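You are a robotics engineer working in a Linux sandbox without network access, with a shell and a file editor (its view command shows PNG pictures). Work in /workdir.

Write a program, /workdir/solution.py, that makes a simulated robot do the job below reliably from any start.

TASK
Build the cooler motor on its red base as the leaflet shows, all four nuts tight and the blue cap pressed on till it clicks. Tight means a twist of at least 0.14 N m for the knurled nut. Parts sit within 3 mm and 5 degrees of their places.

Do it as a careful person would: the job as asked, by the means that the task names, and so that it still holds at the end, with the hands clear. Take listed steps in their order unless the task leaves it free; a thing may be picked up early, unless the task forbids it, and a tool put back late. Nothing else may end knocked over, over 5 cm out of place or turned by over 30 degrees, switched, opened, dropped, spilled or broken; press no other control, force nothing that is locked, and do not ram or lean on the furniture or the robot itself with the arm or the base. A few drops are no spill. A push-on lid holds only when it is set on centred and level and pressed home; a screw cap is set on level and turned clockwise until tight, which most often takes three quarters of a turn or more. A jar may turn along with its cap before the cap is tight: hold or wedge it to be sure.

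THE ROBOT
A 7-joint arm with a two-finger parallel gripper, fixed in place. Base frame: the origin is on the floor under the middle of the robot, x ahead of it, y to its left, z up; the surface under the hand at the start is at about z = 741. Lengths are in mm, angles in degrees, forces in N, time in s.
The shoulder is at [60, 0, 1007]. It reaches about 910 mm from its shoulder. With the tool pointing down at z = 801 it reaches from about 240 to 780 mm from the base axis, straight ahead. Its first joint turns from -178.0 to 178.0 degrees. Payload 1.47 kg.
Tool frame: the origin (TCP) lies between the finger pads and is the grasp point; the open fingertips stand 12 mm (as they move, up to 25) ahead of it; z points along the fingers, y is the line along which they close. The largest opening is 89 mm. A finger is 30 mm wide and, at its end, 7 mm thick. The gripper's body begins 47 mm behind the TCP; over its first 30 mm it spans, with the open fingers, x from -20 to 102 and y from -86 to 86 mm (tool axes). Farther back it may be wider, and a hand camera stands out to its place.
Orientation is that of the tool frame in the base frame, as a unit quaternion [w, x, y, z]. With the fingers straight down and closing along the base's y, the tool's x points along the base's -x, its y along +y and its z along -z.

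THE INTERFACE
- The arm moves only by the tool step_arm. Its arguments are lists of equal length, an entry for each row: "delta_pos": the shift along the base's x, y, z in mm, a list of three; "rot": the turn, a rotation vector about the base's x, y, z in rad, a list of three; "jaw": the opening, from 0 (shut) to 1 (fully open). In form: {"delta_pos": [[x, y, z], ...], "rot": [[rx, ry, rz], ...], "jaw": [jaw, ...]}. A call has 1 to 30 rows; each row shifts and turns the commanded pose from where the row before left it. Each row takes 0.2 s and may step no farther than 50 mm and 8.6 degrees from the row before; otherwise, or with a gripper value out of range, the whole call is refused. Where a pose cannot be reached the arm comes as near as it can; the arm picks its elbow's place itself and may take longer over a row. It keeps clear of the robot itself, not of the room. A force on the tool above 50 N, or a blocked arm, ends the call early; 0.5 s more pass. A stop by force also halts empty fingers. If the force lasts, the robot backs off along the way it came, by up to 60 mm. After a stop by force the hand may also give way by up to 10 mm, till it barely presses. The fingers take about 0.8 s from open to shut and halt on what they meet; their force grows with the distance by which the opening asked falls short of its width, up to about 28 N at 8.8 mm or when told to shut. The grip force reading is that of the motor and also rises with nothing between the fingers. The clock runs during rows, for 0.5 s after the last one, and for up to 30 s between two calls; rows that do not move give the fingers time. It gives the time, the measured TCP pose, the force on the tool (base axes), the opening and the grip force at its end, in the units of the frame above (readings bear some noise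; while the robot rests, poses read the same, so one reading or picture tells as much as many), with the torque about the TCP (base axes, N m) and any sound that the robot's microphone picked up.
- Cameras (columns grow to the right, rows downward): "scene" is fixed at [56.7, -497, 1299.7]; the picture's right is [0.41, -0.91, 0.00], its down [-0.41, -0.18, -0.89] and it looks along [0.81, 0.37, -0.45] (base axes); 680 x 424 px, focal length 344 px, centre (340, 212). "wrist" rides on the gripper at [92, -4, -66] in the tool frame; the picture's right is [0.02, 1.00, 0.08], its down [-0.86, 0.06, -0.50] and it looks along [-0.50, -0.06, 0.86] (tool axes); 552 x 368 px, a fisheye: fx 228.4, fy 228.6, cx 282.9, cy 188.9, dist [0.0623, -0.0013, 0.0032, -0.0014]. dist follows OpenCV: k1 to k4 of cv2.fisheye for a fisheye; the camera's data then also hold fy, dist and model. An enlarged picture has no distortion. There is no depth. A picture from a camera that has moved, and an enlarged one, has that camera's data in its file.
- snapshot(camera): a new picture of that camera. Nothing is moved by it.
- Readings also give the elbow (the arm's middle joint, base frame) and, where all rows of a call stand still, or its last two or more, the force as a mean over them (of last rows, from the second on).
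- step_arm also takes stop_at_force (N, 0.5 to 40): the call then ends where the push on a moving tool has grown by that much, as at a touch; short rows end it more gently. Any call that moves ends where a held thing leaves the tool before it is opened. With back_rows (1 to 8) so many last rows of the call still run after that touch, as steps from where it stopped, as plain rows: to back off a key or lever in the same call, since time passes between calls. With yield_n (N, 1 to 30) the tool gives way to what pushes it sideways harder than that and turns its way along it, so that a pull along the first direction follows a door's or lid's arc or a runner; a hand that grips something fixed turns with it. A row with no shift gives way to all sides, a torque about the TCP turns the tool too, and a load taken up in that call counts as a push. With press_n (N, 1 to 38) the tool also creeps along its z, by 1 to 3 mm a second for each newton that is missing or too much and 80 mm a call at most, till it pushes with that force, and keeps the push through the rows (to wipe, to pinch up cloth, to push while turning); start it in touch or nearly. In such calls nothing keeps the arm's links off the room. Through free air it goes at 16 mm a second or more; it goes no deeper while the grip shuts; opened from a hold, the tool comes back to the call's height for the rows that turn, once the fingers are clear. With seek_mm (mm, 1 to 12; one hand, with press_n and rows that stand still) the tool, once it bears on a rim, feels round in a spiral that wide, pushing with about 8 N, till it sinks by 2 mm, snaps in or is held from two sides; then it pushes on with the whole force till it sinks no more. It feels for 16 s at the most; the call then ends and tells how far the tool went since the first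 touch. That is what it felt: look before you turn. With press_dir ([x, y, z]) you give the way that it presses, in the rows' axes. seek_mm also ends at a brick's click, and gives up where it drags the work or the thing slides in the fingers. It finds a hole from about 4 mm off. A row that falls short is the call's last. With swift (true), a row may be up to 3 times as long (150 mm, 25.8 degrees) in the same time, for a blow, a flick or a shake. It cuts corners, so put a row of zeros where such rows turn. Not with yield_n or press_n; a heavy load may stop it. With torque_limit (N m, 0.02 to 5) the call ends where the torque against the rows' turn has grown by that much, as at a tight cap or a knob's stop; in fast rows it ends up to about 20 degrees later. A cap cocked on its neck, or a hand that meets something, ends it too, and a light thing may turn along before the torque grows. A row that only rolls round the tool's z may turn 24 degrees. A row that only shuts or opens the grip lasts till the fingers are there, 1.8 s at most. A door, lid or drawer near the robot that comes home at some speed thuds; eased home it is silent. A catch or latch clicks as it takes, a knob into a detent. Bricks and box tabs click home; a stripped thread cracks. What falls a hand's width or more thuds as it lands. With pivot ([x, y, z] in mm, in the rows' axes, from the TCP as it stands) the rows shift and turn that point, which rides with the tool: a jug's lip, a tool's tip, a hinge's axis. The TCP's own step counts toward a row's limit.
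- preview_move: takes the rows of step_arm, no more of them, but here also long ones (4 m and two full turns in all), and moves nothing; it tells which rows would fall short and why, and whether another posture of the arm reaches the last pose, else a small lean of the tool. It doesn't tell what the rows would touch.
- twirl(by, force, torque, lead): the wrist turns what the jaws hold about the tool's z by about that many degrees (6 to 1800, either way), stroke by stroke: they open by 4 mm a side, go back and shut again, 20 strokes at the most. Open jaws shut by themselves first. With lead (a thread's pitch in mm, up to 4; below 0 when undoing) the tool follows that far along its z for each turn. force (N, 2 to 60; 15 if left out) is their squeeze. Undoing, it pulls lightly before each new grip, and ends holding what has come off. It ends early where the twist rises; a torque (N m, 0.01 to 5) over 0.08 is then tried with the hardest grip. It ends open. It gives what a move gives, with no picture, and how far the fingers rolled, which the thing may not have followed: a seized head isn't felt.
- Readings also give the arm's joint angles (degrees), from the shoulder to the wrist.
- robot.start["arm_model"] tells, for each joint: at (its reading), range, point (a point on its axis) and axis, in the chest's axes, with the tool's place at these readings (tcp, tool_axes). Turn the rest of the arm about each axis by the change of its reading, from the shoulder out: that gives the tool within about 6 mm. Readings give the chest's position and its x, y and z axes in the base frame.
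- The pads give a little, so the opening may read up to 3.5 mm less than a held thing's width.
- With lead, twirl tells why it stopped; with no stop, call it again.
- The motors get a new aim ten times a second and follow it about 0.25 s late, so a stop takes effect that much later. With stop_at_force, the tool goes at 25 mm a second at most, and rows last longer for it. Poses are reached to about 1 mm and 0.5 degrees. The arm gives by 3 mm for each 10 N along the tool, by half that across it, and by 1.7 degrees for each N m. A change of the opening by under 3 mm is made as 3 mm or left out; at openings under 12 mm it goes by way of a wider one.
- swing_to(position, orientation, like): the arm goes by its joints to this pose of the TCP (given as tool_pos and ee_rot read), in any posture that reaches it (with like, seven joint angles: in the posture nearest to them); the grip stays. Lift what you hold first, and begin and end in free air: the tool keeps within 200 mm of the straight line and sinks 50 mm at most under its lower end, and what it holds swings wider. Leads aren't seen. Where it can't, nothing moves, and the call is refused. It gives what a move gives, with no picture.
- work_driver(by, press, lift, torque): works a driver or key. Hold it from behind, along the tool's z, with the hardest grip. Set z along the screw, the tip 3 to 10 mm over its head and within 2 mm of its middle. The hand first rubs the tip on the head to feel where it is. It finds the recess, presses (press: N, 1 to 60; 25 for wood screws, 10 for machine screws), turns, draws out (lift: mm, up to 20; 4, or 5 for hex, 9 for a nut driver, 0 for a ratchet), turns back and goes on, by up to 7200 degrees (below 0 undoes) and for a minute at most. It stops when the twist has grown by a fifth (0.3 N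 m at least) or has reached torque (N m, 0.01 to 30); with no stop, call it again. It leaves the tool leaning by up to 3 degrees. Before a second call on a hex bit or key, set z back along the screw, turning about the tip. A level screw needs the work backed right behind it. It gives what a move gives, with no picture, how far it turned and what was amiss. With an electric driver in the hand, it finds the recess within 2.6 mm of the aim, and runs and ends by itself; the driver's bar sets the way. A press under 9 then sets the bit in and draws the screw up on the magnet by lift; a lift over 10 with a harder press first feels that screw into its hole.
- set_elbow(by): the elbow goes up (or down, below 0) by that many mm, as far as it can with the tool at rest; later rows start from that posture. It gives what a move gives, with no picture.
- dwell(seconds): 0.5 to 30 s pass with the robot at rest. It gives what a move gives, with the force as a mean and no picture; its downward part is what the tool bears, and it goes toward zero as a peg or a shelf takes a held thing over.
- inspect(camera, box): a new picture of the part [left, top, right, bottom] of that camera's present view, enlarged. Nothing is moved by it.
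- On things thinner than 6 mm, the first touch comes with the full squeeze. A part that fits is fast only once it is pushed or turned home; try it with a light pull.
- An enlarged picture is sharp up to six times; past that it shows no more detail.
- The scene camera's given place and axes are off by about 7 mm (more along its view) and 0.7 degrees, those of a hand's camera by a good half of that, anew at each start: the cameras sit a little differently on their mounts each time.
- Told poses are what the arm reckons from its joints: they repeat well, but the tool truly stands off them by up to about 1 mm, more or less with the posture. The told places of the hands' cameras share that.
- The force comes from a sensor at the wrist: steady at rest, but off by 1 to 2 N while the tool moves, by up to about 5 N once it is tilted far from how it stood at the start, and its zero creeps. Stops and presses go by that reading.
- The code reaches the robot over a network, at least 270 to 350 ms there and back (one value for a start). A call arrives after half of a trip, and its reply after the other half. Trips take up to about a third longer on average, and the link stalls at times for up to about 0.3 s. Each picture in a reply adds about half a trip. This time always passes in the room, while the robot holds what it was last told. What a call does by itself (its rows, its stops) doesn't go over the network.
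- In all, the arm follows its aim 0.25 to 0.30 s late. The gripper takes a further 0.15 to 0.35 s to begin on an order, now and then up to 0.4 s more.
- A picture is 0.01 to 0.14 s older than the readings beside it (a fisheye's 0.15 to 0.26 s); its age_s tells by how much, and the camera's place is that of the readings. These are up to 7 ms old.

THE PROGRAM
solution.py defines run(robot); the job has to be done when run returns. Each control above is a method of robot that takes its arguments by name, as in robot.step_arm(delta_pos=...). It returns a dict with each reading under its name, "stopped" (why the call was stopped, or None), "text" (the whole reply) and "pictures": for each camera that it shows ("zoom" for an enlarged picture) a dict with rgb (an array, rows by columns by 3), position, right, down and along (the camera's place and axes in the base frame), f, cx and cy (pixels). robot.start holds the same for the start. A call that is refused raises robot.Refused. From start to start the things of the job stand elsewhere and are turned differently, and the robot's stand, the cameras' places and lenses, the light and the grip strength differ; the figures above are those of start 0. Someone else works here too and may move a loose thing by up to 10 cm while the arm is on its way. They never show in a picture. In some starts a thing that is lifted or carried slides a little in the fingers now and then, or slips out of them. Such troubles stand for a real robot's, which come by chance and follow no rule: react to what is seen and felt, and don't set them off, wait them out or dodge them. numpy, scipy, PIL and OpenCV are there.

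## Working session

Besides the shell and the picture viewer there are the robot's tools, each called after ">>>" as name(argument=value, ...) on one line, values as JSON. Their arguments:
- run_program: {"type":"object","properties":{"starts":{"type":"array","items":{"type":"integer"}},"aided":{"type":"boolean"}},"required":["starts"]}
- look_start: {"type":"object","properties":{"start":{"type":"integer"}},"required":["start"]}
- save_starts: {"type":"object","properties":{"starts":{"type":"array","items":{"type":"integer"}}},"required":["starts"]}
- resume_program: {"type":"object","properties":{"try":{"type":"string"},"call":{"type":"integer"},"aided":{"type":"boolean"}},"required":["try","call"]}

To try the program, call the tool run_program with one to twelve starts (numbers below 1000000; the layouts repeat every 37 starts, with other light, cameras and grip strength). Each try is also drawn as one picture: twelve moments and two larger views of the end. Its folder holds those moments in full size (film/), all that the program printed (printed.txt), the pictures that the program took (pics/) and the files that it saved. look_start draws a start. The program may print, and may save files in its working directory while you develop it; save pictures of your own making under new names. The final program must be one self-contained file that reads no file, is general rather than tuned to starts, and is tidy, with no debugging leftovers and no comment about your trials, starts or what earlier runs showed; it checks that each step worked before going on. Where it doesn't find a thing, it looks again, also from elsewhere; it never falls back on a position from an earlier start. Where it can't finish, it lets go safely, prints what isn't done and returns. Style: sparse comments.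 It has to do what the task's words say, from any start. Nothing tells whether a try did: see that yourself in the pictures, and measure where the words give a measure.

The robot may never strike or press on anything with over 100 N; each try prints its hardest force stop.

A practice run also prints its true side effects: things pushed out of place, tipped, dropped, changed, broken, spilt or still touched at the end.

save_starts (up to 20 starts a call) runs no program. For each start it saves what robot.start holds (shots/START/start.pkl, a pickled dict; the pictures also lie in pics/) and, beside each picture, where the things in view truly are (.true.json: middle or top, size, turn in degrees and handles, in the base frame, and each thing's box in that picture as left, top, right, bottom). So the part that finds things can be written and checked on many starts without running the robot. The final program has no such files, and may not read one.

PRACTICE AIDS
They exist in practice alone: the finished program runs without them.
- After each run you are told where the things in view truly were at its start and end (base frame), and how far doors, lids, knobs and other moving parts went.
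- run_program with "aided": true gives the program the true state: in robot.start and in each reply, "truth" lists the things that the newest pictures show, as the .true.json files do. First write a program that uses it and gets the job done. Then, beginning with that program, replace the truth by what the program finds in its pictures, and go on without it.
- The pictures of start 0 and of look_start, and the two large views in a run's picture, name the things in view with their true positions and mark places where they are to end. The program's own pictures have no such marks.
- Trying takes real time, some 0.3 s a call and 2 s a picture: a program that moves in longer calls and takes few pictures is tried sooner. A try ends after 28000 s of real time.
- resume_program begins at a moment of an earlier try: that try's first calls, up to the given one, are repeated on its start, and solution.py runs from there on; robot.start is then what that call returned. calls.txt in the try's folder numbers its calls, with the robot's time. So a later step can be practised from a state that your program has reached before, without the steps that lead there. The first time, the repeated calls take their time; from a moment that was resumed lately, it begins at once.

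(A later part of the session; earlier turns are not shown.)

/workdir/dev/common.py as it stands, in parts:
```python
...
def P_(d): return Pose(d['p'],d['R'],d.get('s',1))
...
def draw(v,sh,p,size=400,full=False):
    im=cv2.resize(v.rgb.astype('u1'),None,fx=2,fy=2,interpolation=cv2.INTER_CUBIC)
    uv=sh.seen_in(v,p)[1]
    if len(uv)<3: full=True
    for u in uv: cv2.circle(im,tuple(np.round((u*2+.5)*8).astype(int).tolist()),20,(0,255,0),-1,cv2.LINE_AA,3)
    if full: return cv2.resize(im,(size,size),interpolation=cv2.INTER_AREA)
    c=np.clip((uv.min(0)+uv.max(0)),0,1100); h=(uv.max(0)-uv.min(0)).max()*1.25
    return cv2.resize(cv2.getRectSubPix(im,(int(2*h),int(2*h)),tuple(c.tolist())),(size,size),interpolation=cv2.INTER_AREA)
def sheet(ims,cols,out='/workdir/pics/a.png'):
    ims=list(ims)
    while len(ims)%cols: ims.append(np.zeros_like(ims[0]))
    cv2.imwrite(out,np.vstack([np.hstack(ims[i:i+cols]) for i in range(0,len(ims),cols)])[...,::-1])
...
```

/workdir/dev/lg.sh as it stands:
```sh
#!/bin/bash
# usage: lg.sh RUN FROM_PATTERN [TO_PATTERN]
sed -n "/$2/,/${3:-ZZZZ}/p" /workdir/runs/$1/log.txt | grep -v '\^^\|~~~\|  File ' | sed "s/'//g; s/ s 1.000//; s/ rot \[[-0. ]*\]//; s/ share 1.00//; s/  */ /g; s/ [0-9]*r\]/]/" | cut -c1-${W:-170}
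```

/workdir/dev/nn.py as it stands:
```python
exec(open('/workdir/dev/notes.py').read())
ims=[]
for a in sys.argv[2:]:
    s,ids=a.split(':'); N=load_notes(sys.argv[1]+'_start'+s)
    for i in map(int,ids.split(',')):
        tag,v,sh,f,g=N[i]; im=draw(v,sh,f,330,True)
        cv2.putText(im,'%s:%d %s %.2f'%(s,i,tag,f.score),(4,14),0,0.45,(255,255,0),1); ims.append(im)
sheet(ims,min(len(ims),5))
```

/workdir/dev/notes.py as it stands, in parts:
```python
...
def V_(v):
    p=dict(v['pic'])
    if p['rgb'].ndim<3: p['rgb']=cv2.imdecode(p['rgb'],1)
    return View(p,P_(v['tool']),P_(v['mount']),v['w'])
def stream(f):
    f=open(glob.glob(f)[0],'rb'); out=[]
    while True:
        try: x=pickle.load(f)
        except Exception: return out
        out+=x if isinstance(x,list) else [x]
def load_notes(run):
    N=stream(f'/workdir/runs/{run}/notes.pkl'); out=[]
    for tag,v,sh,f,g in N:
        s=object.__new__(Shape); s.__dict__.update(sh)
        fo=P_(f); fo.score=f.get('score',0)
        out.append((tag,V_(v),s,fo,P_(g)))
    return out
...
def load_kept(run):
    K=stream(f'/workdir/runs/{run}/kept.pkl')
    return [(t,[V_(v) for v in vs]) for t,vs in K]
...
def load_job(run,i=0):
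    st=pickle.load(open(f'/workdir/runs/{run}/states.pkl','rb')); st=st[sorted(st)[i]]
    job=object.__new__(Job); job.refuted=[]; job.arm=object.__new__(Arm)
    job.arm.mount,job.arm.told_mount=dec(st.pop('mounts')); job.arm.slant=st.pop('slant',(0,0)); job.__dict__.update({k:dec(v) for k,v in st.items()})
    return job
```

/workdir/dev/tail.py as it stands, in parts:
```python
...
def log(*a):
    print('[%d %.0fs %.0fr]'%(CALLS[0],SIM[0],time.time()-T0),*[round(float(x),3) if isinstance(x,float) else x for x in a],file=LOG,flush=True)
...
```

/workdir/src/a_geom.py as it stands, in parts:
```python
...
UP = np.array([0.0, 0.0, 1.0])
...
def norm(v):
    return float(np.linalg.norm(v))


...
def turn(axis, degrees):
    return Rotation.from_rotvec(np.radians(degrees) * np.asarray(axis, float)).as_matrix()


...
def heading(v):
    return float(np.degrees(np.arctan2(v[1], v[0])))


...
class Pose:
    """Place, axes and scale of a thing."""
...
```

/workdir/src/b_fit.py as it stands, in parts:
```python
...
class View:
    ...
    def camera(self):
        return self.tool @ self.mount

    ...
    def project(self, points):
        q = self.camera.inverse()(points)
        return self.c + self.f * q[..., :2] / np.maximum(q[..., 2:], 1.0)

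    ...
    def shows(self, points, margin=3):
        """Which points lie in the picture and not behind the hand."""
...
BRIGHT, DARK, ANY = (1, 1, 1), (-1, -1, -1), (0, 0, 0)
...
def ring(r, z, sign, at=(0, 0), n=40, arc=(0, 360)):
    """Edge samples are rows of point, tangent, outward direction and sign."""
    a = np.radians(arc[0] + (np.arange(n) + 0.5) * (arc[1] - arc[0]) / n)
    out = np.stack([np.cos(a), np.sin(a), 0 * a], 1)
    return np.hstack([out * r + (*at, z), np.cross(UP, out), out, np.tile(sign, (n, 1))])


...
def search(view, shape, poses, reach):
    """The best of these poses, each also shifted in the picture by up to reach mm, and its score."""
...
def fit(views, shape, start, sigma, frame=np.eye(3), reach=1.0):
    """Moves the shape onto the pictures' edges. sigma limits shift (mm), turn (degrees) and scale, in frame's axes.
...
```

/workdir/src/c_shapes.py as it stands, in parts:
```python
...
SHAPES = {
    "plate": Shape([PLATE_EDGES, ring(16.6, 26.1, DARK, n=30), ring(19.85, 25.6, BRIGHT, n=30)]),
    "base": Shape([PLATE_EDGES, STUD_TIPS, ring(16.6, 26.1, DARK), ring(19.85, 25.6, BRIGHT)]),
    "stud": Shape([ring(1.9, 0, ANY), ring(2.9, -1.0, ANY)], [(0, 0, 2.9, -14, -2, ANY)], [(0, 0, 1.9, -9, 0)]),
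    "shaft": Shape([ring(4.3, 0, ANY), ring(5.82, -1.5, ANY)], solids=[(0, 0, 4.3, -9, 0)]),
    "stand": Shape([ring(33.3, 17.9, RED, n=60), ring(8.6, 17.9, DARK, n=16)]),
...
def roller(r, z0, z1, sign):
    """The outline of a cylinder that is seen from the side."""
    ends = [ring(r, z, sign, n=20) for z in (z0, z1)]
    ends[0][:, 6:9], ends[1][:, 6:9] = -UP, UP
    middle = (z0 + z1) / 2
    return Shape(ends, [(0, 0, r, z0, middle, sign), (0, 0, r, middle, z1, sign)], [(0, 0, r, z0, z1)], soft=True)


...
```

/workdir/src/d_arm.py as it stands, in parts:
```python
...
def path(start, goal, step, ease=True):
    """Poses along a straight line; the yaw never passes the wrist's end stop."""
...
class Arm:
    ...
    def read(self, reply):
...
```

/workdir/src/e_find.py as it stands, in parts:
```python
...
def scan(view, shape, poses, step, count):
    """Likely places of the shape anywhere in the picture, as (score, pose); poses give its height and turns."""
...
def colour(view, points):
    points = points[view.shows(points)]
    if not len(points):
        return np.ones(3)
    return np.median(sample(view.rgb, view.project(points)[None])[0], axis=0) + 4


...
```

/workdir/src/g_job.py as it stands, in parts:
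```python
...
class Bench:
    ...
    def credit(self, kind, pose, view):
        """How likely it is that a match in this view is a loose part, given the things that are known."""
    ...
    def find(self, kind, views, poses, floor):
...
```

```bash
cd /workdir && export OMP_NUM_THREADS=1 && W=150 dev/lg.sh 035_start52 '===== sleeve' '===== fan' | grep -v 'push\|carry\|base score\|things' | head -40; cat > /tmp/a.py <<'E'
exec(open('/workdir/dev/notes.py').read())
ims=[]; EX=[]
for run,pt,sel in (('035_start80',(812,250),slice(-3,None)),('035_start52',(668,81),slice(-6,None))):
    job=load_job(run,-1); K=load_kept(run)
    S=[vs for t,vs in K if t=='survey' and len(vs)==11]
    for vs in S[sel]:
        p=np.array([*pt,job.table+9])
        v=min((v for v in vs if v.shows(p[None],20)[0]),key=lambda v:norm(v.camera.p-p))
        im=cv2.getRectSubPix(v.rgb,(110,110),tuple(map(float,v.project(p))))
        ims.append(cv2.resize(np.clip(im*2.0,0,255).astype('u1'),(280,280),interpolation=cv2.INTER_CUBIC))
for tag,v,sh,f,g in load_notes('035_start52'):
    if 'sleeve' in tag and sh.soft: ims.append(draw(v,sh,f,280,True))
sheet(ims[:15],5)
E
python3 /tmp/a.py
```

```text
[1121 2218s] ===== sleeve None 195 MB
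[1124 2221s] #234 shaft score 0.72 d(tool) [ 0.29 -0.44 0.01] s 0.992
[1124 2221s] pick sleeve [653.31 326.75 749.49] 0 28.842 0 0.0 18.304 fit 0
[1126 2226s] #235 spot sleeve score 0.48 d(tool) [ 0.21 -0.3 0. ]
[1130 2233s] #236 spot sleeve score 0.52 d(tool) [-0.37 -0.17 0. ] rot [-0. -0. -0.01]
[1131 2235s] grip 0 18.4 27.7 [-0.9 0. 0.8] [-0.33 0.03 31.2 ]
[1132 2235s] #237 hand sleeve score 0.64 share 0.82 d(tool) [ 1.88 -0.14 -1.05] rot [0.04 0.91 0. ]
[1132 2235s] INJECT sleeve
[1133 2241s] * {heard: thud}
[1134 2243s] SLIP True [655.4 -29.1 940.8] [655.57 -27.94 940.91]
[1134 2243s] TROUBLE the part slipped out of the fingers
[1139 2248s] #239 shaft score 0.73 d(tool) [ 0.2 -0.43 0. ] s 0.996
[1140 2248s] #240 fitted sleeve score 0.13 d(tool) [ 0.1 -0.91 3.84]
[1164 2295s] #241 askew sleeve score 0.18 d(tool) [ 6.15 -6.87 1.74] s 0.995 rot [59.83 18.3 -1.78]
[1164 2295s] #242 askew sleeve score 0.18 d(tool) [ 6.15 -6.87 1.74] s 0.995 rot [59.83 18.3 -1.79]
[1180 2317s] UNSEEN sleeve [668. 81.] level 10 tilt 90 from base [ 37. 104.]
[1184 2333s] #244 shaft score 0.76 d(tool) [ 0.19 -0.39 0. ] s 0.994
[1191 2348s] #245 fitted sleeve score 0.10 d(tool) [ 0.16 -0.51 -4.34]
[1191 2348s] seat 148.3 -4.0 None 
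[1191 2348s] TROUBLE the sleeve is not on its guide
[1194 2351s] #247 shaft score 0.73 d(tool) [ 0.26 -0.47 0. ] s 0.993
[1213 2376s] pick sleeve [672.76 79.5 758.64] 90 -9.383 55 -15 18.304 right 0
[1216 2394s] #248 spot sleeve score 0.67 d(tool) [ 2.37 -0.37 3.39] rot [-0.01 -0. 0.01]
[1221 2403s] #249 spot sleeve score 0.59 d(tool) [ 0.28 -0.49 0.39] rot [ 0.25 0. -0.17]
[1222 2405s] grip 0 18.9 27.7 [-1.2 0.1 0.5] [ 1.12 -0. 33.92]
[1223 2405s] #250 hand sleeve score 0.52 share 0.74 d(tool) [ 0.61 -0.42 -1.23] rot [ 0.03 0.35 -0. ]
[1223 2405s] INJECT sleeve
[1225 2412s] SLIP True [662.7 142.1 806.8] [664.14 146.23 797.92]
[1225 2412s] TROUBLE the part slipped out of the fingers
[1230 2420s] #252 shaft score 0.74 d(tool) [ 0.24 -0.43 0.01] s 0.994
[1249 2445s] pick sleeve [660.45 136.91 758.64] 90 322.038 0 0 18.304 move 0
[1252 2462s] #253 spot sleeve score 0.56 d(tool) [ 4.45 -0.62 -0.01] rot [-0. 0. -0.52]
[1256 2469s] #254 spot sleeve score 0.55 d(tool) [-0.53 -0.44 -0. ] rot [-0. -0. 0.16]
[1257 2471s] grip 0 18.4 27.9 [-0.8 0. 0.7] [ 7.74 0. 17.58]
[1258 2471s] #255 hand sleeve score 0.65 share 0.67 d(tool) [ 0.12 -0.42 0.18] rot [-0. 0.14 -0. ]
[1260 2479s] set down [679.76 131.73 758.64] [0.32 0.16 0.28] [8.8, 43.3, 4.1, 86.9, -3.6, 50.1, 2.2] [-1. 0. 1.1]
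[1261 2480s] pick sleeve [679.76 131.73 758.64] 90 12.0 55 -15 18.304 right 0
[1263 2485s] #256 spot sleeve score 0.54 d(tool) [0.59 0.48 0.84] rot [-0.26 -0. 0.18]
[1267 2492s] #257 spot sleeve score 0.60 d(tool) [-0.2 -0.4 -0.29] rot [ 1.48 0. -1.04]
[1268 2495s] grip 0 18.9 28.4 [-1. 0. 0.4] [ 0.82 -0. 33.16]
```

View /workdir/pics/a.png

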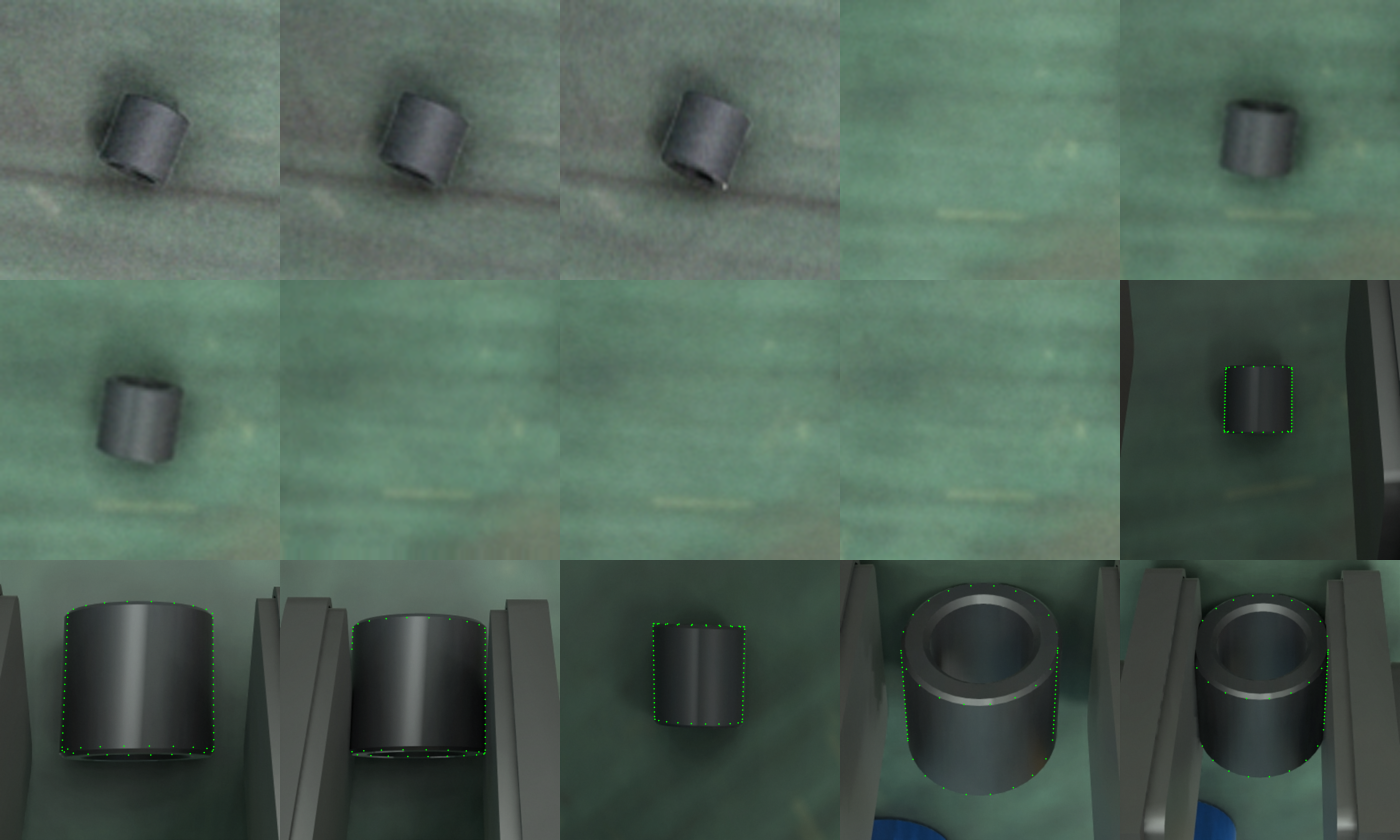

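```bash
cd /workdir && export OMP_NUM_THREADS=1 && cat > /tmp/a.py <<'E'
exec(open('/workdir/dev/notes.py').read())
EX=[]
for run,pt,sel in (('035_start80',(812,250),slice(-3,None)),('035_start52',(668,81),slice(-5,-3))):
    job=load_job(run,-1); K=load_kept(run)
    S=[vs for t,vs in K if t=='survey' and len(vs)==11]
    for vs in S[sel]:
        p=np.array([*pt,job.table+9])
        EX.append((job,p,min((v for v in vs if v.shows(p[None],20)[0]),key=lambda v:norm(v.camera.p-p))))
CL=[(v,f) for tag,v,sh,f,g in load_notes('035_start52') if 'sleeve' in tag and sh.soft]
def mk(r,z0,z1,sign,inner=None,halo=None):
    s=roller(r,z0,z1,sign)
    if inner: s.walls+=[(0,0,inner,3,14,BRIGHT)]
    if halo: s.walls+=[(0,0,halo,3,14,DARK)]
    return s
G=(0,-1,0); G2=(-0.3,-1,0.6); G3=(0.25,-1,0.25)
V={'old':mk(9.2,.4,16.9,DARK),'in6':mk(9.2,.4,16.9,DARK,6),'in5':mk(9.2,.4,16.9,DARK,5),'G':mk(9.2,.4,16.9,G,5),'G2':mk(9.2,.4,16.9,G2,5),'G3':mk(9.2,.4,16.9,G3,5),'halo':mk(9.2,.4,16.9,G3,5,13),'any':mk(9.2,.4,16.9,ANY,5,13)}
for n,sh in V.items():
    out=[]
    for job,p,v in EX:
        poses=[Pose((0,0,job.table+9.2*job.scale),turn(UP,a)@turn((0,1,0),90),job.scale) for a in range(0,180,10)]
        R=[]
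        for s,q in scan(v,sh,poses,1.1,9):
            q=fit([v],sh,search(v,sh,[q],3)[1],[3,3,0,0,0,5,0],reach=0.77); R.append((norm(q(sh.middle)-p)<6,s,q.score))
        hit=[i for i,r in enumerate(R) if r[0]]
        out.append('%s|%.2f'%('%d %.2f %.2f'%(hit[0],*R[hit[0]][1:]) if hit else '-',max(r[2] for r in R if not r[0])))
    print(n,out,[round(fit([v],sh,f,[3,3,0,0,0,5,0],reach=.7).score,2) for v,f in CL])
E
python3 /tmp/a.py
```

```text
old ['-|0.35', '-|0.36', '-|0.31', '-|0.61', '1 0.69 0.49|0.59'] [0.67, 0.59, 0.49, 0.56, 0.55, 0.65, 0.54, 0.6, 0.47]
in6 ['-|0.35', '-|0.36', '-|0.31', '-|0.61', '1 0.69 0.49|0.59'] [0.67, 0.59, 0.49, 0.56, 0.55, 0.65, 0.54, 0.6, 0.47]
in5 ['-|0.35', '-|0.36', '-|0.31', '-|0.61', '1 0.69 0.49|0.59'] [0.67, 0.59, 0.49, 0.56, 0.55, 0.65, 0.54, 0.6, 0.47]
G ['-|0.36', '-|0.36', '-|0.31', '5 0.67 0.43|0.61', '1 0.68 0.49|0.51'] [0.67, 0.58, 0.49, 0.56, 0.58, 0.66, 0.54, 0.6, 0.47]Traceback (most recent call last):
  File "/tmp/a.py", line 25, in <module>
    out.append('%s|%.2f'%('%d %.2f %.2f'%(hit[0],*R[hit[0]][1:]) if hit else '-',max(r[2] for r in R if not r[0])))
                                                                                 ~~~^^^^^^^^^^^^^^^^^^^^^^^^^^^^^
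ValueError: max() iterable argument is empty
```

```bash
cd /workdir && export OMP_NUM_THREADS=1 && python3 - <<'E'
s=open('/tmp/a.py').read()
s=s.replace("if inner: s.walls+=[(0,0,inner,3,14,BRIGHT)]","if inner: s.walls+=[(0,0,inner,6,11,BRIGHT)]*2; s.solids=[(0,0,r,z0,3),(0,0,r,14.3,z1)]")
s=s.replace("max(r[2] for r in R if not r[0])","max([0]+[r[2] for r in R if not r[0]])").replace("G2=(-0.3,-1,0.6); G3=(0.25,-1,0.25)","G2=(0,-2,1); G3=(1,-4,1)")
s=s.replace("for s,q in scan(v,sh,poses,1.1,9):","for s,q in [c for c in scan(v,sh,poses,1.1,40) if job.credit('sleeve',c[1],v)][:9]:").replace("    job=load_job(run,-1);","    job=load_job(run,-1); job.things=[t for t in job.things if t.kind!='sleeve'];")
open('/tmp/a.py','w').write(s)
E
python3 /tmp/a.py
```

```text
old ['-|0.34', '-|0.25', '-|0.30', '0 0.64 0.43|0.24', '0 0.69 0.49|0.18'] [0.67, 0.59, 0.49, 0.56, 0.55, 0.65, 0.54, 0.6, 0.47]
in6 ['3 0.60 0.42|0.34', '3 0.61 0.41|0.17', '1 0.65 0.48|0.15', '0 0.75 0.54|0.51', '0 0.78 0.60|0.51'] [0.53, 0.62, 0.59, 0.5, 0.55, 0.65, 0.5, 0.59, 0.51]
in5 ['3 0.60 0.42|0.35', '3 0.61 0.34|0.34', '1 0.65 0.50|0.38', '0 0.74 0.51|0.54', '0 0.78 0.58|0.37'] [0.47, 0.61, 0.58, 0.57, 0.55, 0.65, 0.47, 0.67, 0.6]
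G ['1 0.60 0.42|0.20', '1 0.63 0.37|0.26', '1 0.65 0.50|0.38', '0 0.76 0.51|0.42', '0 0.77 0.58|0.35'] [0.47, 0.61, 0.58, 0.57, 0.58, 0.66, 0.47, 0.68, 0.6]
G2 ['1 0.60 0.42|0.20', '0 0.61 0.46|0.25', '0 0.62 0.50|0.37', '0 0.73 0.51|0.42', '0 0.75 0.58|0.40'] [0.48, 0.61, 0.58, 0.57, 0.57, 0.66, 0.47, 0.68, 0.6]
G3 ['1 0.58 0.42|0.20', '1 0.60 0.38|0.26', '1 0.60 0.50|0.37', '0 0.74 0.51|0.42', '0 0.76 0.58|0.37'] [0.48, 0.61, 0.58, 0.57, 0.57, 0.66, 0.47, 0.68, 0.6]
halo ['0 0.63 0.41|0.14', '0 0.64 0.49|0.22', '0 0.65 0.51|0.16', '0 0.76 0.53|0.46', '0 0.78 0.57|0.36'] [0.42, 0.53, 0.58, 0.49, 0.48, 0.66, 0.41, 0.67, 0.6]
any ['0 0.58 0.43|0.18', '0 0.60 0.56|0.26', '0 0.66 0.51|0.39', '0 0.66 0.66|0.39', '0 0.76 0.69|0.39'] [0.45, 0.61, 0.62, 0.54, 0.63, 0.77, 0.46, 0.73, 0.66]
```

```bash
cd /workdir && export OMP_NUM_THREADS=1 && python3 - <<'E'
import re
s=open('/tmp/a.py').read()
s=re.sub(r"V=\{.*\}","V={'any':mk(9.2,.4,16.9,ANY,5,13),'a6':mk(9.2,.4,16.9,ANY,6,12),'a65':mk(9.2,.4,16.9,ANY,6.5,11.5),'d6':mk(9.2,.4,16.9,DARK,6,12)}",s)
s=s.replace("R.append((norm(q(sh.middle)-p)<6,s,q.score))","R.append((norm(q(sh.middle)-p)<6,s,q.score)); (n=='a6' and q.score>.33) and print(q(sh.middle).round(),round(q.score,2),round(heading(q.R[:,2])),colour(v,q(ring(3,8.6,ANY)[:,:3])),colour(v,q(ring(9,8.6,ANY)[:,:3])),colour(v,q.p+ring(24,0,ANY)[:,:3]),np.median(v.rgb[::8,::8,1])+4)")
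open('/tmp/a.py','w').write(s)
E
python3 /tmp/a.py; W=190 dev/lg.sh 035_start46 '===== rotor' '===== upper sp' | grep -v 'push \|carry\|base score\|things\|recheck' | head -64
```

```text
any ['0 0.58 0.43|0.18', '0 0.60 0.56|0.26', '0 0.66 0.51|0.39', '0 0.66 0.66|0.39', '0 0.76 0.69|0.39'] [0.45, 0.61, 0.62, 0.54, 0.63, 0.77, 0.46, 0.73, 0.66]
[812. 249. 740.] 0.57 159 [52.  52.5 57. ] [40.5 43.5 44. ] [58.  65.  60.5] 68.0
[813. 249. 740.] 0.4 -2 [51.5 53.  55. ] [38. 39. 42.] [54.  59.5 56. ] 65.0
[813. 249. 740.] 0.47 152 [53.  56.5 58.5] [39.  41.5 43. ] [55.  62.  57.5] 66.0
[907. 141. 740.] 0.48 68 [157.5 157.5 155.5] [117.5  95.   90.5] [98. 93. 88.] 66.0
[669.  81. 759.] 0.68 -7 [44. 48. 48.] [33.  38.  37.5] [47.  62.5 53. ] 70.0
[ 691. -142.  759.] 0.45 110 [143.5 147.  130. ] [135. 138. 121.] [175.5 181.  159. ] 70.0
[ 717. -169.  759.] 0.47 163 [159.5 163.5 144. ] [147. 151. 133.] [172. 176. 156.] 70.0
[ 714. -152.  759.] 0.45 23 [134.5 138.  120. ] [124.5 129.  111.5] [172.  176.5 156.5] 70.0
[ 677. -152.  759.] 0.37 148 [155.5 160.5 142. ] [147.5 152.5 134.5] [182. 187. 166.] 70.0
[862. 141. 759.] 0.46 84 [65.  69.5 60. ] [65.5 70.  60.5] [64.5 65.  56.5] 70.0
[669.  81. 759.] 0.72 171 [50. 55. 54.] [36.5 41.  40.5] [52.  68.5 59. ] 74.0
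[647.  25. 759.] 0.41 33 [98.5 51.  49. ] [82.5 50.5 47. ] [68.5 62.  55. ] 74.0
[675.  31. 759.] 0.38 171 [108.5  63.   58. ] [91.5 54.  50. ] [57.  66.5 57. ] 74.0
[ 692. -142.  759.] 0.41 110 [156.5 160.5 142. ] [146.5 151.  133. ] [185. 189. 167.] 74.0
a6 ['0 0.56 0.57|0.18', '0 0.59 0.40|0.25', '0 0.59 0.47|0.48', '0 0.67 0.68|0.47', '0 0.76 0.72|0.41'] [0.51, 0.64, 0.64, 0.5, 0.59, 0.77, 0.51, 0.56, 0.57]
a65 ['0 0.55 0.52|0.19', '0 0.56 0.33|0.42', '0 0.57 0.50|0.56', '0 0.66 0.69|0.53', '0 0.76 0.72|0.50'] [0.54, 0.64, 0.64, 0.48, 0.59, 0.77, 0.53, 0.48, 0.54]
d6 ['1 0.62 0.35|0.10', '1 0.64 0.43|0.25', '1 0.68 0.49|0.15', '0 0.77 0.56|0.49', '0 0.80 0.59|0.47'] [0.46, 0.55, 0.59, 0.44, 0.44, 0.65, 0.45, 0.51, 0.51]
[265 515s] ===== rotor None 194 MB
[267 519s] pick rotor [ 601.73 -223.5 742.01] 0 -22.419 0 0.0 11.43 fit 0
[269 523s] #59 spot rotor score 0.68 d(tool) [ 0.35 -0.64 0. ] rot [0. 0. 0.01]
[273 531s] #60 spot rotor score 0.52 d(tool) [ 2.15 0.28 -0.01] rot [-0. -0. -0.01]
[274 533s] grip 0 11.2 28.1 [ 0.9 -0.2 -0.2] [ 2.8 0.11 116.57]
[275 533s] #61 hand rotor score 0.64 share 0.89 d(tool) [-1.5 0.07 0.13] rot [ 0.04 -0.38 0. ]
[278 540s] #63 hand rotor score 0.63 share 0.89 d(tool) [-0.1 0.09 0.04] rot [-0.01 -0.03 -0. ]
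[280 545s] down 46.0 45.561 [0.16 0.52] [-0.1 0. 0.1]
[281 547s] down 26.0 38.202 [0.11 0.49] [1.4 0.7 1.9]
[285 552s] PUSHED 38.099
[289 558s] #65 hand rotor score 0.63 share 0.89 d(tool) [-0.07 -0.01 -0.06] rot [ 0.05 -0.05 0. ]
[291 565s] down 46.0 45.87 [0.08 0.33] [ 0.2 0. -0.1]
[292 567s] down 26.0 41.274 [0.58 0.68] [ 1.6 -0.5 1.6]
[296 572s] PUSHED 40.861
[298 574s] #66 hand rotor score 0.72 share 0.89 d(tool) [-2.28 -0.34 0.03] rot [ 0.22 -1.26 -0. ]
[299 574s] #67 hand rotor score 0.70 share 0.89 d(tool) [-2.25 -0.33 -0.15] rot [ 0.21 -1.39 0.01]
[299 574s] SLID [-2.28 -0.34 0.03] [ 0.22 -1.26 -0. ] 0.716 0.639
[301 579s] down 46.0 46.457 [0.08 0.27] [ 0.1 -0.1 0. ]
[302 581s] down 26.0 37.769 [0.43 0.34] [1.4 0.5 1.3]
[306 586s] PUSHED 37.347
[308 589s] #68 hand rotor score 0.57 share 0.89 d(tool) [-0.16 0.19 -0.07] rot [-0.07 -0.36 0. ]
[310 592s] down 46.0 46.47 [0.36 0.2 ] [0.8 0.2 0.6]
[311 594s] down 26.0 41.25 [0.72 0.51] [1.3 0.7 1.1]
[315 599s] PUSHED 40.833
[317 601s] #69 hand rotor score 0.56 share 0.89 d(tool) [-0.56 0.11 -0.14] rot [-0.02 -0.6 0. ]
[319 605s] down 46.0 46.77 [0.3 0.28] [0.6 0.2 1.1]
[320 607s] down 26.0 41.243 [0.14 0.49] [1.2 0.4 1.8]
[324 612s] PUSHED 40.321
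[326 614s] #70 hand rotor score 0.57 share 0.89 d(tool) [-0.43 0.17 -0.18] rot [-0.05 -0.54 0. ]
[328 618s] down 46.0 45.639 [0.59 0.56] [ 0.1 0.3 -0.1]
[329 620s] down 26.0 37.051 [1.29 0.64] [1.2 0.6 1.4]
[333 625s] PUSHED 36.744
[334 627s] TROUBLE the rotor does not find its guide
[336 634s] #71 hand rotor score 0.50 share 0.89 d(tool) [-1.2 -0.07 0.1 ] rot [ 0.02 -0.82 0. ]
[337 634s] #72 hand rotor score 0.54 share 0.89 d(tool) [-2.92 0.11 -0.89] rot [-0.06 -2.12 0. ]
[337 634s] SLID [-2.92 0.11 -0.89] [-0.06 -2.12 0. ] 0.544 0.716
[339 638s] #73 hand rotor score 0.59 share 0.89 d(tool) [-0.05 0. 0.15] rot [-0. 0.07 0. ]
[340 641s] set down [ 598.32 -281.87 741.91] [-0.19 -0.14 9.34] [-16.8, 29.4, -13.1, 95.5, 8.2, 52.7, -5.1] [ 0.7 -0.2 -1.9]
[342 647s] set down [ 598.32 -281.87 741.91] [ 3.11 -1.94 8.54] [-17.0, 30.2, -13.0, 94.3, 8.3, 53.1, -5.2] [ 0.7 0.3 -3.1]
[344 652s] set down [ 598.32 -281.87 741.91] [-2.89 0.96 17.24] [-16.7, 28.3, -13.2, 95.8, 7.9, 53.6, -5.0] [ 0.1 0.2 -2.1]
[346 657s] set down [ 598.32 -281.87 741.91] [1.31 2.96 9.14] [-16.6, 29.3, -12.9, 95.6, 8.1, 52.6, -4.7] [ 0.6 -0.2 -2.3]
[348 662s] set down [ 598.32 -281.87 741.91] [-1.79 -3.54 17.04] [-17.2, 28.8, -13.1, 95.0, 8.0, 53.7, -5.3] [ 0.9 -0.2 -2.3]
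[350 667s] set down [ 598.32 -281.87 741.91] [ 6.11 -3.54 17.34] [-17.2, 30.1, -12.9, 93.0, 8.1, 54.4, -5.0] [ 0.9 -0.1 -2.3]
[352 673s] set down [ 598.32 -281.87 741.91] [-5.89 3.56 17.04] [-16.6, 27.5, -13.0, 97.1, 7.7, 52.9, -4.8] [ 0.5 0. -2.4]
[354 679s] set down [ 598.32 -281.87 741.91] [ 3.11 6.06 16.94] [-16.4, 28.7, -12.8, 95.2, 7.8, 53.5, -4.2] [ 0.5 -0.1 -1.7]
[356 684s] set down [ 598.32 -281.87 741.91] [-3.39 -5.84 17.24] [-17.2, 28.7, -13.2, 95.3, 7.5, 53.5, -5.1] [ 1.1 -0.2 -2.6]
[361 692s] #75 fitted rotor score 0.31 d(tool) [-0.01 -0.09 -6.32]
[371 709s] #77 fitted rotor score 0.21 d(tool) [-0.03 -0.13 -8.72]
[371 709s] seat 52.0 -4.0 None 
[371 709s] TROUBLE the rotor is not on its guide
[392 737s] UNSEEN rotor [ 591. -286.] level 79 tilt 0 from base [-137. -340.]
[392 737s] PHANTOM rotor [ 594. -288. 805.] 0 0.482
[392 737s] pick rotor [ 594.27 -288.39 742.01] 0 -28.359 0 0.0 11.43 fit 0
[395 758s] #79 spot rotor score 0.29 d(tool) [-6.92 -0.77 -0.01]
[395 758s] TROUBLE the rotor is not where it was
[422 829s] #81 askew rotor score 0.43 d(tool) [-4.4 3.1 23.12] s 0.977 rot [ 0.02 -1.09 -0.02]
[422 829s] #82 askew rotor score 0.43 d(tool) [-4.39 3.1 23.12] s 0.977 rot [ 0.02 -1.09 -0.02]
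[427 867s] #83 askew rotor score 0.28 d(tool) [-11.56 2.89 76.6 ] s 0.977 rot [-1.23 -8.1 -0.07]
[427 867s] #84 askew rotor score 0.28 d(tool) [-11.6 2.89 76.59] s 0.977 rot [-1.23 -8.1 -0.07]
[443 917s] UNSEEN rotor [ 591. -286.] level 79 tilt 0 from base [-138. -339.]
[443 917s] TROUBLE no rotor is found within reach
[465 980s] UNSEEN rotor [ 591. -286.] level 79 tilt 0 from base [-137. -340.]
[465 980s] PHANTOM rotor [ 595. -289. 805.] 0 0.507
[465 980s] pick rotor [ 595.19 -288.81 742.01] 0 -28.353 0 0.0 11.43 fit 0
```

```bash
cd /workdir && export OMP_NUM_THREADS=1 && grep things runs/035_start46/log.txt | head -8 | grep -o "^\[[0-9]* \|('stand'[^)]*)\|('rotor'[^)]*)" | tr '\n' ' '; python3 dev/nn.py 035 46:58,59,60,61,63,65,66,70,72,73
```

```text
[53  ('stand', 598, -282, 0.95) ('rotor', 601, -223, 0.43) [85  ('stand', 598, -282, 0.97) ('rotor', 601, -223, 0.49) [202  ('stand', 598, -282, 0.95) ('rotor', 602, -224, 0.51) [392  ('stand', 597, -279, 0.57) ('rotor', 594, -288, 0.48) [417  ('stand', 596, -279, 0.69) [443  ('stand', 596, -279, 0.69) [465  ('stand', 596, -279, 0.6) ('rotor', 595, -289, 0.51) [512  ('stand', 596, -281, 0.71) ('rotor', 597, -280, 0.5) 
```

View /workdir/pics/a.png

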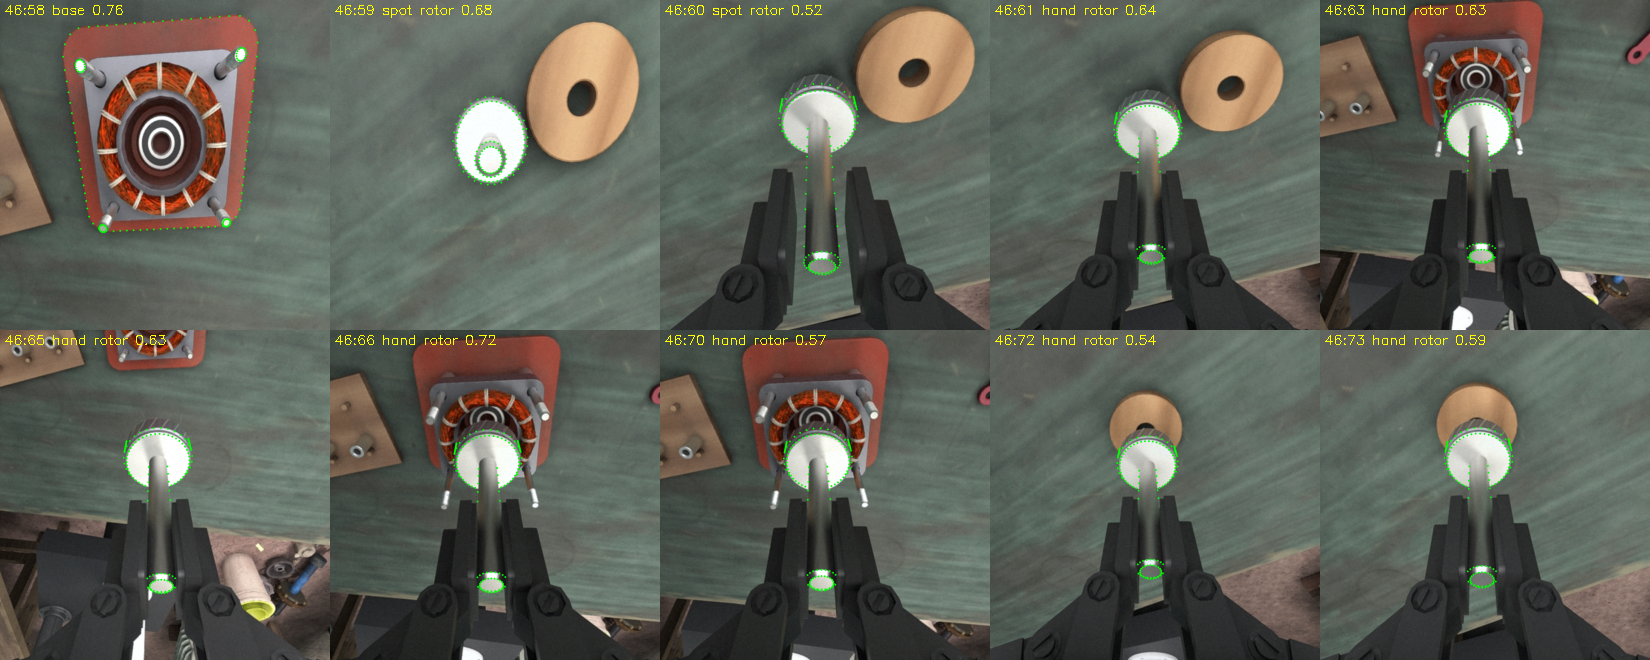

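>>> save_starts(starts=[46,9,45])

```text
shots/46: start.pkl, pics/000_scene.true.json, pics/000_wrist.true.json
shots/9: start.pkl, pics/000_scene.true.json, pics/000_wrist.true.json
shots/45: start.pkl, pics/000_scene.true.json, pics/000_wrist.true.json
```

```bash
cd /workdir && python3 - <<'E'
import json,glob
for s in (46,9,45):
    for f in glob.glob(f'shots/{s}/pics/*scene*.true.json'):
        d=json.load(open(f)); d=d if isinstance(d,list) else d.get('things',d)
        for t in d:
            if any(k in t['name'] for k in ('rotor','block','base')): print(s,{k:v for k,v in t.items() if k in('name','centre','size','tilt','top')})
E
for f in runs/02[1368]*/log.txt runs/035*/log.txt; do grep -m1 things $f | python3 -c "
import sys,re
l=sys.stdin.read(); a=re.search(r\"'stand', (-?\d+), (-?\d+)\",l); b=re.search(r\"'rotor', (-?\d+), (-?\d+), ([\d.]+)\",l)
if a and b:
    d=((int(a[1])-int(b[1]))**2+(int(a[2])-int(b[2]))**2)**.5
    if d>3: print('$f',round(d),b[3])
"; done
```

```text
46 {'name': 'motor base', 'centre': [632.0, 70.0, 792.0], 'size': [118.0, 118.0, 102.0], 'tilt': 0}
46 {'name': 'motor rotor', 'centre': [602.0, -223.0, 803.0], 'size': [44.0, 44.0, 125.0], 'tilt': 0}
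9 {'name': 'motor base', 'centre': [632.0, 70.0, 792.0], 'size': [118.0, 118.0, 102.0], 'tilt': 0}
9 {'name': 'motor rotor', 'centre': [602.0, -223.0, 803.0], 'size': [44.0, 44.0, 125.0], 'tilt': 0}
45 {'name': 'motor base', 'centre': [655.0, 34.0, 788.0], 'size': [121.0, 121.0, 105.0], 'tilt': 0}
45 {'name': 'motor rotor', 'centre': [632.0, -189.0, 801.0], 'size': [45.0, 45.0, 129.0], 'tilt': 0}
runs/023_start1/log.txt 80 0.7
runs/023_start6/log.txt 70 0.65
runs/023_start9/log.txt 58 0.57
runs/026_start0/log.txt 60 0.65
runs/026_start13/log.txt 62 0.65
runs/026_start18/log.txt 60 0.61
runs/028_start23/log.txt 59 0.64
runs/028_start24/log.txt 68 0.61
runs/028_start37/log.txt 61 0.49
runs/028_start38/log.txt 80 0.74
runs/028_start43/log.txt 71 0.62
runs/028_start55/log.txt 59 0.52
runs/035_start46/log.txt 59 0.43
runs/035_start50/log.txt 62 0.48
runs/035_start80/log.txt 71 0.69
```

```bash
cd /workdir && python3 - <<'E'
import glob,re
for f in sorted(glob.glob('runs/02[1368]*/log.txt')+glob.glob('runs/035*/log.txt')):
    t=open(f).read()
    if '===== rotor' not in t: continue
    l=t[t.find('things'):].split('\n')[0]; a=re.search(r"'stand', (-?\d+), (-?\d+)",l); b=re.search(r"'rotor', (-?\d+), (-?\d+)",l)
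    free=a and b and abs(int(a[1])-int(b[1]))+abs(int(a[2])-int(b[2]))>9
    s=t.split('===== rotor')[1].split('=====')[0]
    sp=re.findall(r'spot rotor score (\S+) .*?d\(tool\) \[ *(\S+) +(\S+)',s)[:2]
    g=re.search(r'grip .*\[ *(\S+) +\S+ +(\S+) *\]',s); h=re.search(r'hand rotor score (\S+) .*?d\(tool\) \[ *(\S+) +\S+ +(\S+) *\].*rot \[ *\S+ +(\S+)',s)
    d=re.findall(r'down \S+ (\S+)',s)[:3]
    if g and h and len(sp)==2: print(f[5:-8].replace('_start',':'),'FREE' if free else '    ',sp[0][:2],sp[1][:2],'held',g[1],'hand',*h.groups(),[round(float(x)) for x in d],s.count('PUSHED'))
E
```

```text
021:14      ('0.79', '-0.11') ('0.53', '-0.59') held -0.61 hand 0.74 0.67 -1.38 0.16 [46, 25, 19] 0
021:15      ('0.82', '-0.29') ('0.51', '-1.75') held -1.33 hand 0.57 0.69 0.15 0.37 [46, 26, 20] 0
021:19      ('0.88', '-0.06') ('0.53', '-2.17') held -1.92 hand 0.77 2.13 -1.01 0.13 [46, 39, 46] 1
021:25      ('0.83', '-0.07') ('0.50', '-2.33') held -2.28 hand 0.67 1.92 -1.17 -0.01 [46, 36, 45] 2
021:5      ('0.64', '-0.75') ('0.48', '-2.9') held -2.3 hand 0.68 2.51 -1.15 0.01 [46, 36, 46] 2
021:7      ('0.49', '-0.02') ('0.38', '-0.63') held -0.55 hand 0.46 -0.16 -1.17 -0.57 [46, 26, 20] 0
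021:8      ('0.83', '-0.01') ('0.41', '0.12') held 0.27 hand 0.37 0.77 0.18 -0.28 [46, 26, 19] 0
023:1 FREE ('0.66', '0.24') ('0.51', '0.33') held -63.68 hand 0.43 0.05 -0.11 0.03 [655, 485, 46] 0
023:10      ('0.62', '-1.35') ('0.59', '-0.82') held -0.5 hand 0.61 0.62 -0.75 -0.12 [46, 26, 21] 0
023:6 FREE ('0.58', '0.78') ('0.47', '-2.51') held -65.42 hand 0.37 -0.23 0.25 0.11 [652, 489, 46] 1
023:9 FREE ('0.75', '0.35') ('0.59', '1.17') held 0.67 hand 0.63 -0.23 0.29 -0.25 [47, 39, 46] 4
026:0 FREE ('0.82', '0.28') ('0.51', '1.69') held 1.72 hand 0.66 -0.23 0.69 -0.32 [46, 26, 21] 0
026:11      ('0.71', '-0.05') ('0.68', '-0.27') held -0.08 hand 0.68 0.04 -0.3 -0.29 [46, 26, 20] 0
026:12      ('0.82', '-0.03') ('0.64', '-0.57') held -1. hand 0.69 0.47 -0.45 -0.17 [46, 25, 20] 0
026:13 FREE ('0.71', '0.18') ('0.57', '1.18') held 1.33 hand 0.67 -1.06 0.47 -0.21 [46, 38, 47] 4
026:16      ('0.93', '-0.08') ('0.65', '-0.67') held -0.97 hand 0.71 1.11 -0.56 0.04 [46, 25, 20] 0
026:17      ('0.85', '0.14') ('0.70', '-0.8') held -0.97 hand 0.73 0.76 -0.33 -0.01 [46, 26, 20] 0
026:2      ('0.81', '-0.19') ('0.67', '-0.57') held -0.65 hand 0.71 0.51 0.06 0.12 [46, 26, 20] 0
026:3      ('0.88', '0.24') ('0.73', '-0.17') held -0.85 hand 0.73 0.38 -0.19 -0.19 [46, 26, 20] 0
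026:4      ('0.48', '0.09') ('0.66', '0.2') held 0.03 hand 0.60 -0.02 -0.61 -0.43 [552, 503] 0
028:23 FREE ('0.67', '0.75') ('0.55', '0.66') held 0.03 hand 0.66 -0.92 0.52 -0.22 [46, 26, 21] 0
028:24 FREE ('0.69', '0.92') ('0.59', '0.94') held 1.35 hand 0.60 -0.32 -0.12 -0.22 [46, 25, 21] 0
028:26      ('0.68', '0.25') ('0.63', '-0.66') held -0.73 hand 0.65 0.4 -0.44 -0.13 [46, 26, 20] 0
028:37 FREE ('0.52', '0.26') ('0.46', '2.04') held 1.95 hand 0.62 -1.71 0.34 -0.61 [] 0
028:38 FREE ('0.65', '0.44') ('0.67', '-1.79') held -65.41 hand 0.36 0.37 -0.06 -0.27 [655, 486, 486] 0
028:39      ('0.75', '-1.03') ('0.58', '-1.17') held -1.59 hand 0.67 0.71 -0.49 -0.23 [601] 0
028:40      ('0.80', '-0.07') ('0.63', '-0.55') held -0.37 hand 0.66 0.5 -0.38 -0.17 [551, 635, 46] 0
028:41      ('0.75', '0.25') ('0.61', '-1.43') held -1.88 hand 0.66 1.15 -0.61 -0.05 [46, 26, 20] 0
028:42      ('0.85', '0.15') ('0.68', '-0.48') held -0.33 hand 0.71 0.38 -0.31 -0.14 [46, 26, 20] 0
028:43 FREE ('0.63', '1.19') ('0.57', '-0.18') held -62.63 hand 0.55 0.12 -0.37 -0.09 [] 0
028:44      ('0.71', '-0.1') ('0.65', '-0.41') held -0.06 hand 0.63 0.84 -0.4 -0.02 [46, 26, 20] 0
028:55 FREE ('0.62', '0.24') ('0.57', '0.6') held 0.09 hand 0.65 -0.34 0.27 -0.27 [46, 26, 21] 0
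035:45      ('0.85', '0.05') ('0.63', '-1.69') held -2.05 hand 0.70 1.32 -0.42 -0.04 [] 0
035:46 FREE ('0.68', '0.35') ('0.52', '2.15') held 2.8 hand 0.64 -1.5 0.13 -0.38 [46, 38, 46] 6
035:47      ('0.67', '0.19') ('0.69', '-0.1') held -0.27 hand 0.68 0.24 -0. -0.05 [46, 26, 20] 0
035:48      ('0.83', '0.') ('0.75', '-0.') held -0.99 hand 0.75 0.09 -0.29 -0.17 [529, 612, 612] 0
035:49      ('0.83', '0.44') ('0.67', '-0.75') held -0.36 hand 0.66 1.43 -0.37 0.35 [46, 26, 20] 0
035:50 FREE ('0.52', '0.6') ('0.45', '1.91') held 1.77 hand 0.49 -0.57 0.36 -0.23 [46, 26, 21] 0
035:51      ('0.78', '-0.11') ('0.73', '-0.3') held -0.39 hand 0.76 1.05 -0.5 0.25 [46, 27, 19] 0
035:52      ('0.80', '0.44') ('0.63', '-0.74') held -0.59 hand 0.63 0.44 -0.37 -0.17 [47, 26, 20] 0
035:53      ('0.57', '0.19') ('0.64', '0.1') held 0.12 hand 0.61 0.16 -0.41 -0.3 [676, 526] 0
035:54      ('0.84', '0.07') ('0.72', '-0.56') held -0.79 hand 0.74 0.52 -0.22 -0.03 [47, 26, 20] 0
035:56      ('0.71', '0.44') ('0.72', '0.34') held 0.5 hand 0.69 -0.15 0.08 -0.08 [46, 26, 20] 0
035:80 FREE ('0.73', '0.75') ('0.69', '-0.36') held -63.22 hand 0.34 0.84 -0.21 0.06 [487, 489, 489] 0
```

```bash
cd /workdir && export OMP_NUM_THREADS=1 && cat > /tmp/a.py <<'E'
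exec(open('/workdir/dev/notes.py').read())
import os
PAIRS=[]
for d in sorted(glob.glob('runs/02[1368]*')+glob.glob('runs/035*')):
    run=os.path.basename(d); N=stream(d+'/notes.pkl')
    for i in range(len(N)-2):
        if N[i][0].startswith('spot') and N[i+1][0]==N[i][0] and N[i+2][0].startswith('hand') and P_(N[i][3]).tilt<1 and P_(N[i+1][1]['tool']).tilt>178:
            if N[i][0]!='spot spacer' or i<25: PAIRS.append((run,N[i][0][5:],N[i:i+3]))
pickle.dump(PAIRS,open('/tmp/pairs.pkl','wb'))
E
python3 /tmp/a.py; cat > /tmp/b.py <<'E'
exec(open('/workdir/dev/notes.py').read())
from collections import defaultdict
R=defaultdict(list); seen=set()
for run,kind,(a,b,c) in pickle.load(open('/tmp/pairs.pkl','rb')):
    if (run,kind) in seen: continue
    seen.add((run,kind))
    v1,v2,v3=V_(a[1]),V_(b[1]),V_(c[1]); f1,f2=P_(a[3]),P_(b[3]); sh=SHAPES[kind]
    z2=fit([v2],sh,f2,[3,3,2,0,0,0,0],reach=1)
    zs=fit([v2],sh,f2,[3,3,2,0,0,0,.01],reach=1)
    j=fit([v1,v2],sh,Pose((f1.p+f2.p)/2,f2.R,f2.s),[3,3,2,0,0,0,0],reach=1.5)
    D=lambda q:((q.p-f1.p)@v2.tool.R)[[0,2]]*(1,-1)
    R[kind].append([*D(f2),*D(z2),*D(j)])
    if kind=='rotor' and run[-2:] in ('t9','13','46','t0','50','37','19','25','t5','41','47','45'): print(run,'cur',D(f2),'z2',D(z2),round(z2.score,2),'zs',D(zs),round(zs.s/f2.s,3),'joint',D(j),round(j.score,2))
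for k,v in R.items(): print(k,len(v),np.mean(v,0),np.std(v,0))
E
python3 /tmp/b.py
```

```text
021_start19 cur [-2.17 -0.01] z2 [0.11 1.47] 0.78 zs [-0.32  0.6 ] 1.005 joint [0.1  1.48] 0.79
021_start25 cur [-2.33  0.  ] z2 [-0.14  1.46] 0.71 zs [-0.52  0.63] 1.005 joint [0.07 1.61] 0.78
021_start5 cur [-2.9  -0.01] z2 [-3.42 -0.32] 0.48 zs [-3.34 -0.14] 0.999 joint [0.15 1.77] 0.72
023_start9 cur [ 1.17 -0.  ] z2 [ 0.6  -0.74] 0.69 zs [ 0.76 -0.38] 0.998 joint [-0.08 -1.26] 0.67
026_start0 cur [ 1.69 -0.  ] z2 [ 0.16 -1.02] 0.69 zs [ 0.45 -0.43] 0.997 joint [-0.06 -1.15] 0.75
026_start13 cur [1.18 0.  ] z2 [-0.08 -0.98] 0.71 zs [ 0.22 -0.39] 0.997 joint [-0.1  -0.99] 0.67
028_start37 cur [ 2.04 -0.  ] z2 [2.14 0.13] 0.46 zs [2.1  0.07] 1.0 joint [-0.1  -1.31] 0.55
028_start41 cur [-1.43  0.  ] z2 [-0.24  0.75] 0.7 zs [-0.46  0.3 ] 1.002 joint [0.08 0.96] 0.71
035_start45 cur [-1.69  0.  ] z2 [-0.19  0.82] 0.71 zs [-0.45  0.33] 1.003 joint [-0.05  0.92] 0.59
035_start46 cur [2.15 0.01] z2 [2.13 0.06] 0.52 zs [2.12 0.04] 1.0 joint [ 0.06 -1.3 ] 0.58
035_start47 cur [-0.1 -0. ] z2 [0.04 0.1 ] 0.69 zs [0.02 0.04] 1.0 joint [-0.01  0.07] 0.67
035_start50 cur [ 1.91 -0.  ] z2 [ 1.82 -0.11] 0.46 zs [ 1.84 -0.06] 1.0 joint [-0.11 -1.39] 0.57
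bearing 45 [-0.33 -0.   -0.43 -0.11 -0.08  0.21] [0.48 0.   0.38 0.26 0.14 0.43]
spacer 43 [-0.65  0.    0.22  0.72  0.06  0.58] [0.57 0.   0.38 0.36 0.08 0.45]
stator 44 [-0.42  0.   -0.27  0.19 -0.05  0.2 ] [0.7  0.   0.67 0.25 0.12 0.48]
rotor 43 [-0.35 -0.   -0.02  0.27 -0.02  0.29] [1.13 0.   0.85 0.65 0.21 0.87]
bracket 36 [-0.29  0.   -0.22  0.06 -0.02  0.16] [0.51 0.   0.36 0.24 0.03 0.48]
nut 36 [ 0.04 -0.    0.28  0.21  0.05  0.01] [0.52 0.   0.38 0.3  0.13 0.47]
sleeve 32 [-0.41 -0.    1.22  1.43  0.09  0.42] [0.5  0.   0.41 0.29 0.16 0.42]
fan 30 [-0.16 -0.    0.06  0.28  0.01  0.22] [0.43 0.   0.33 0.27 0.02 0.39]
cap 28 [-0.08  0.   -0.8  -0.67 -0.04  0.02] [0.57 0.   0.5  0.31 0.09 0.5 ]
```

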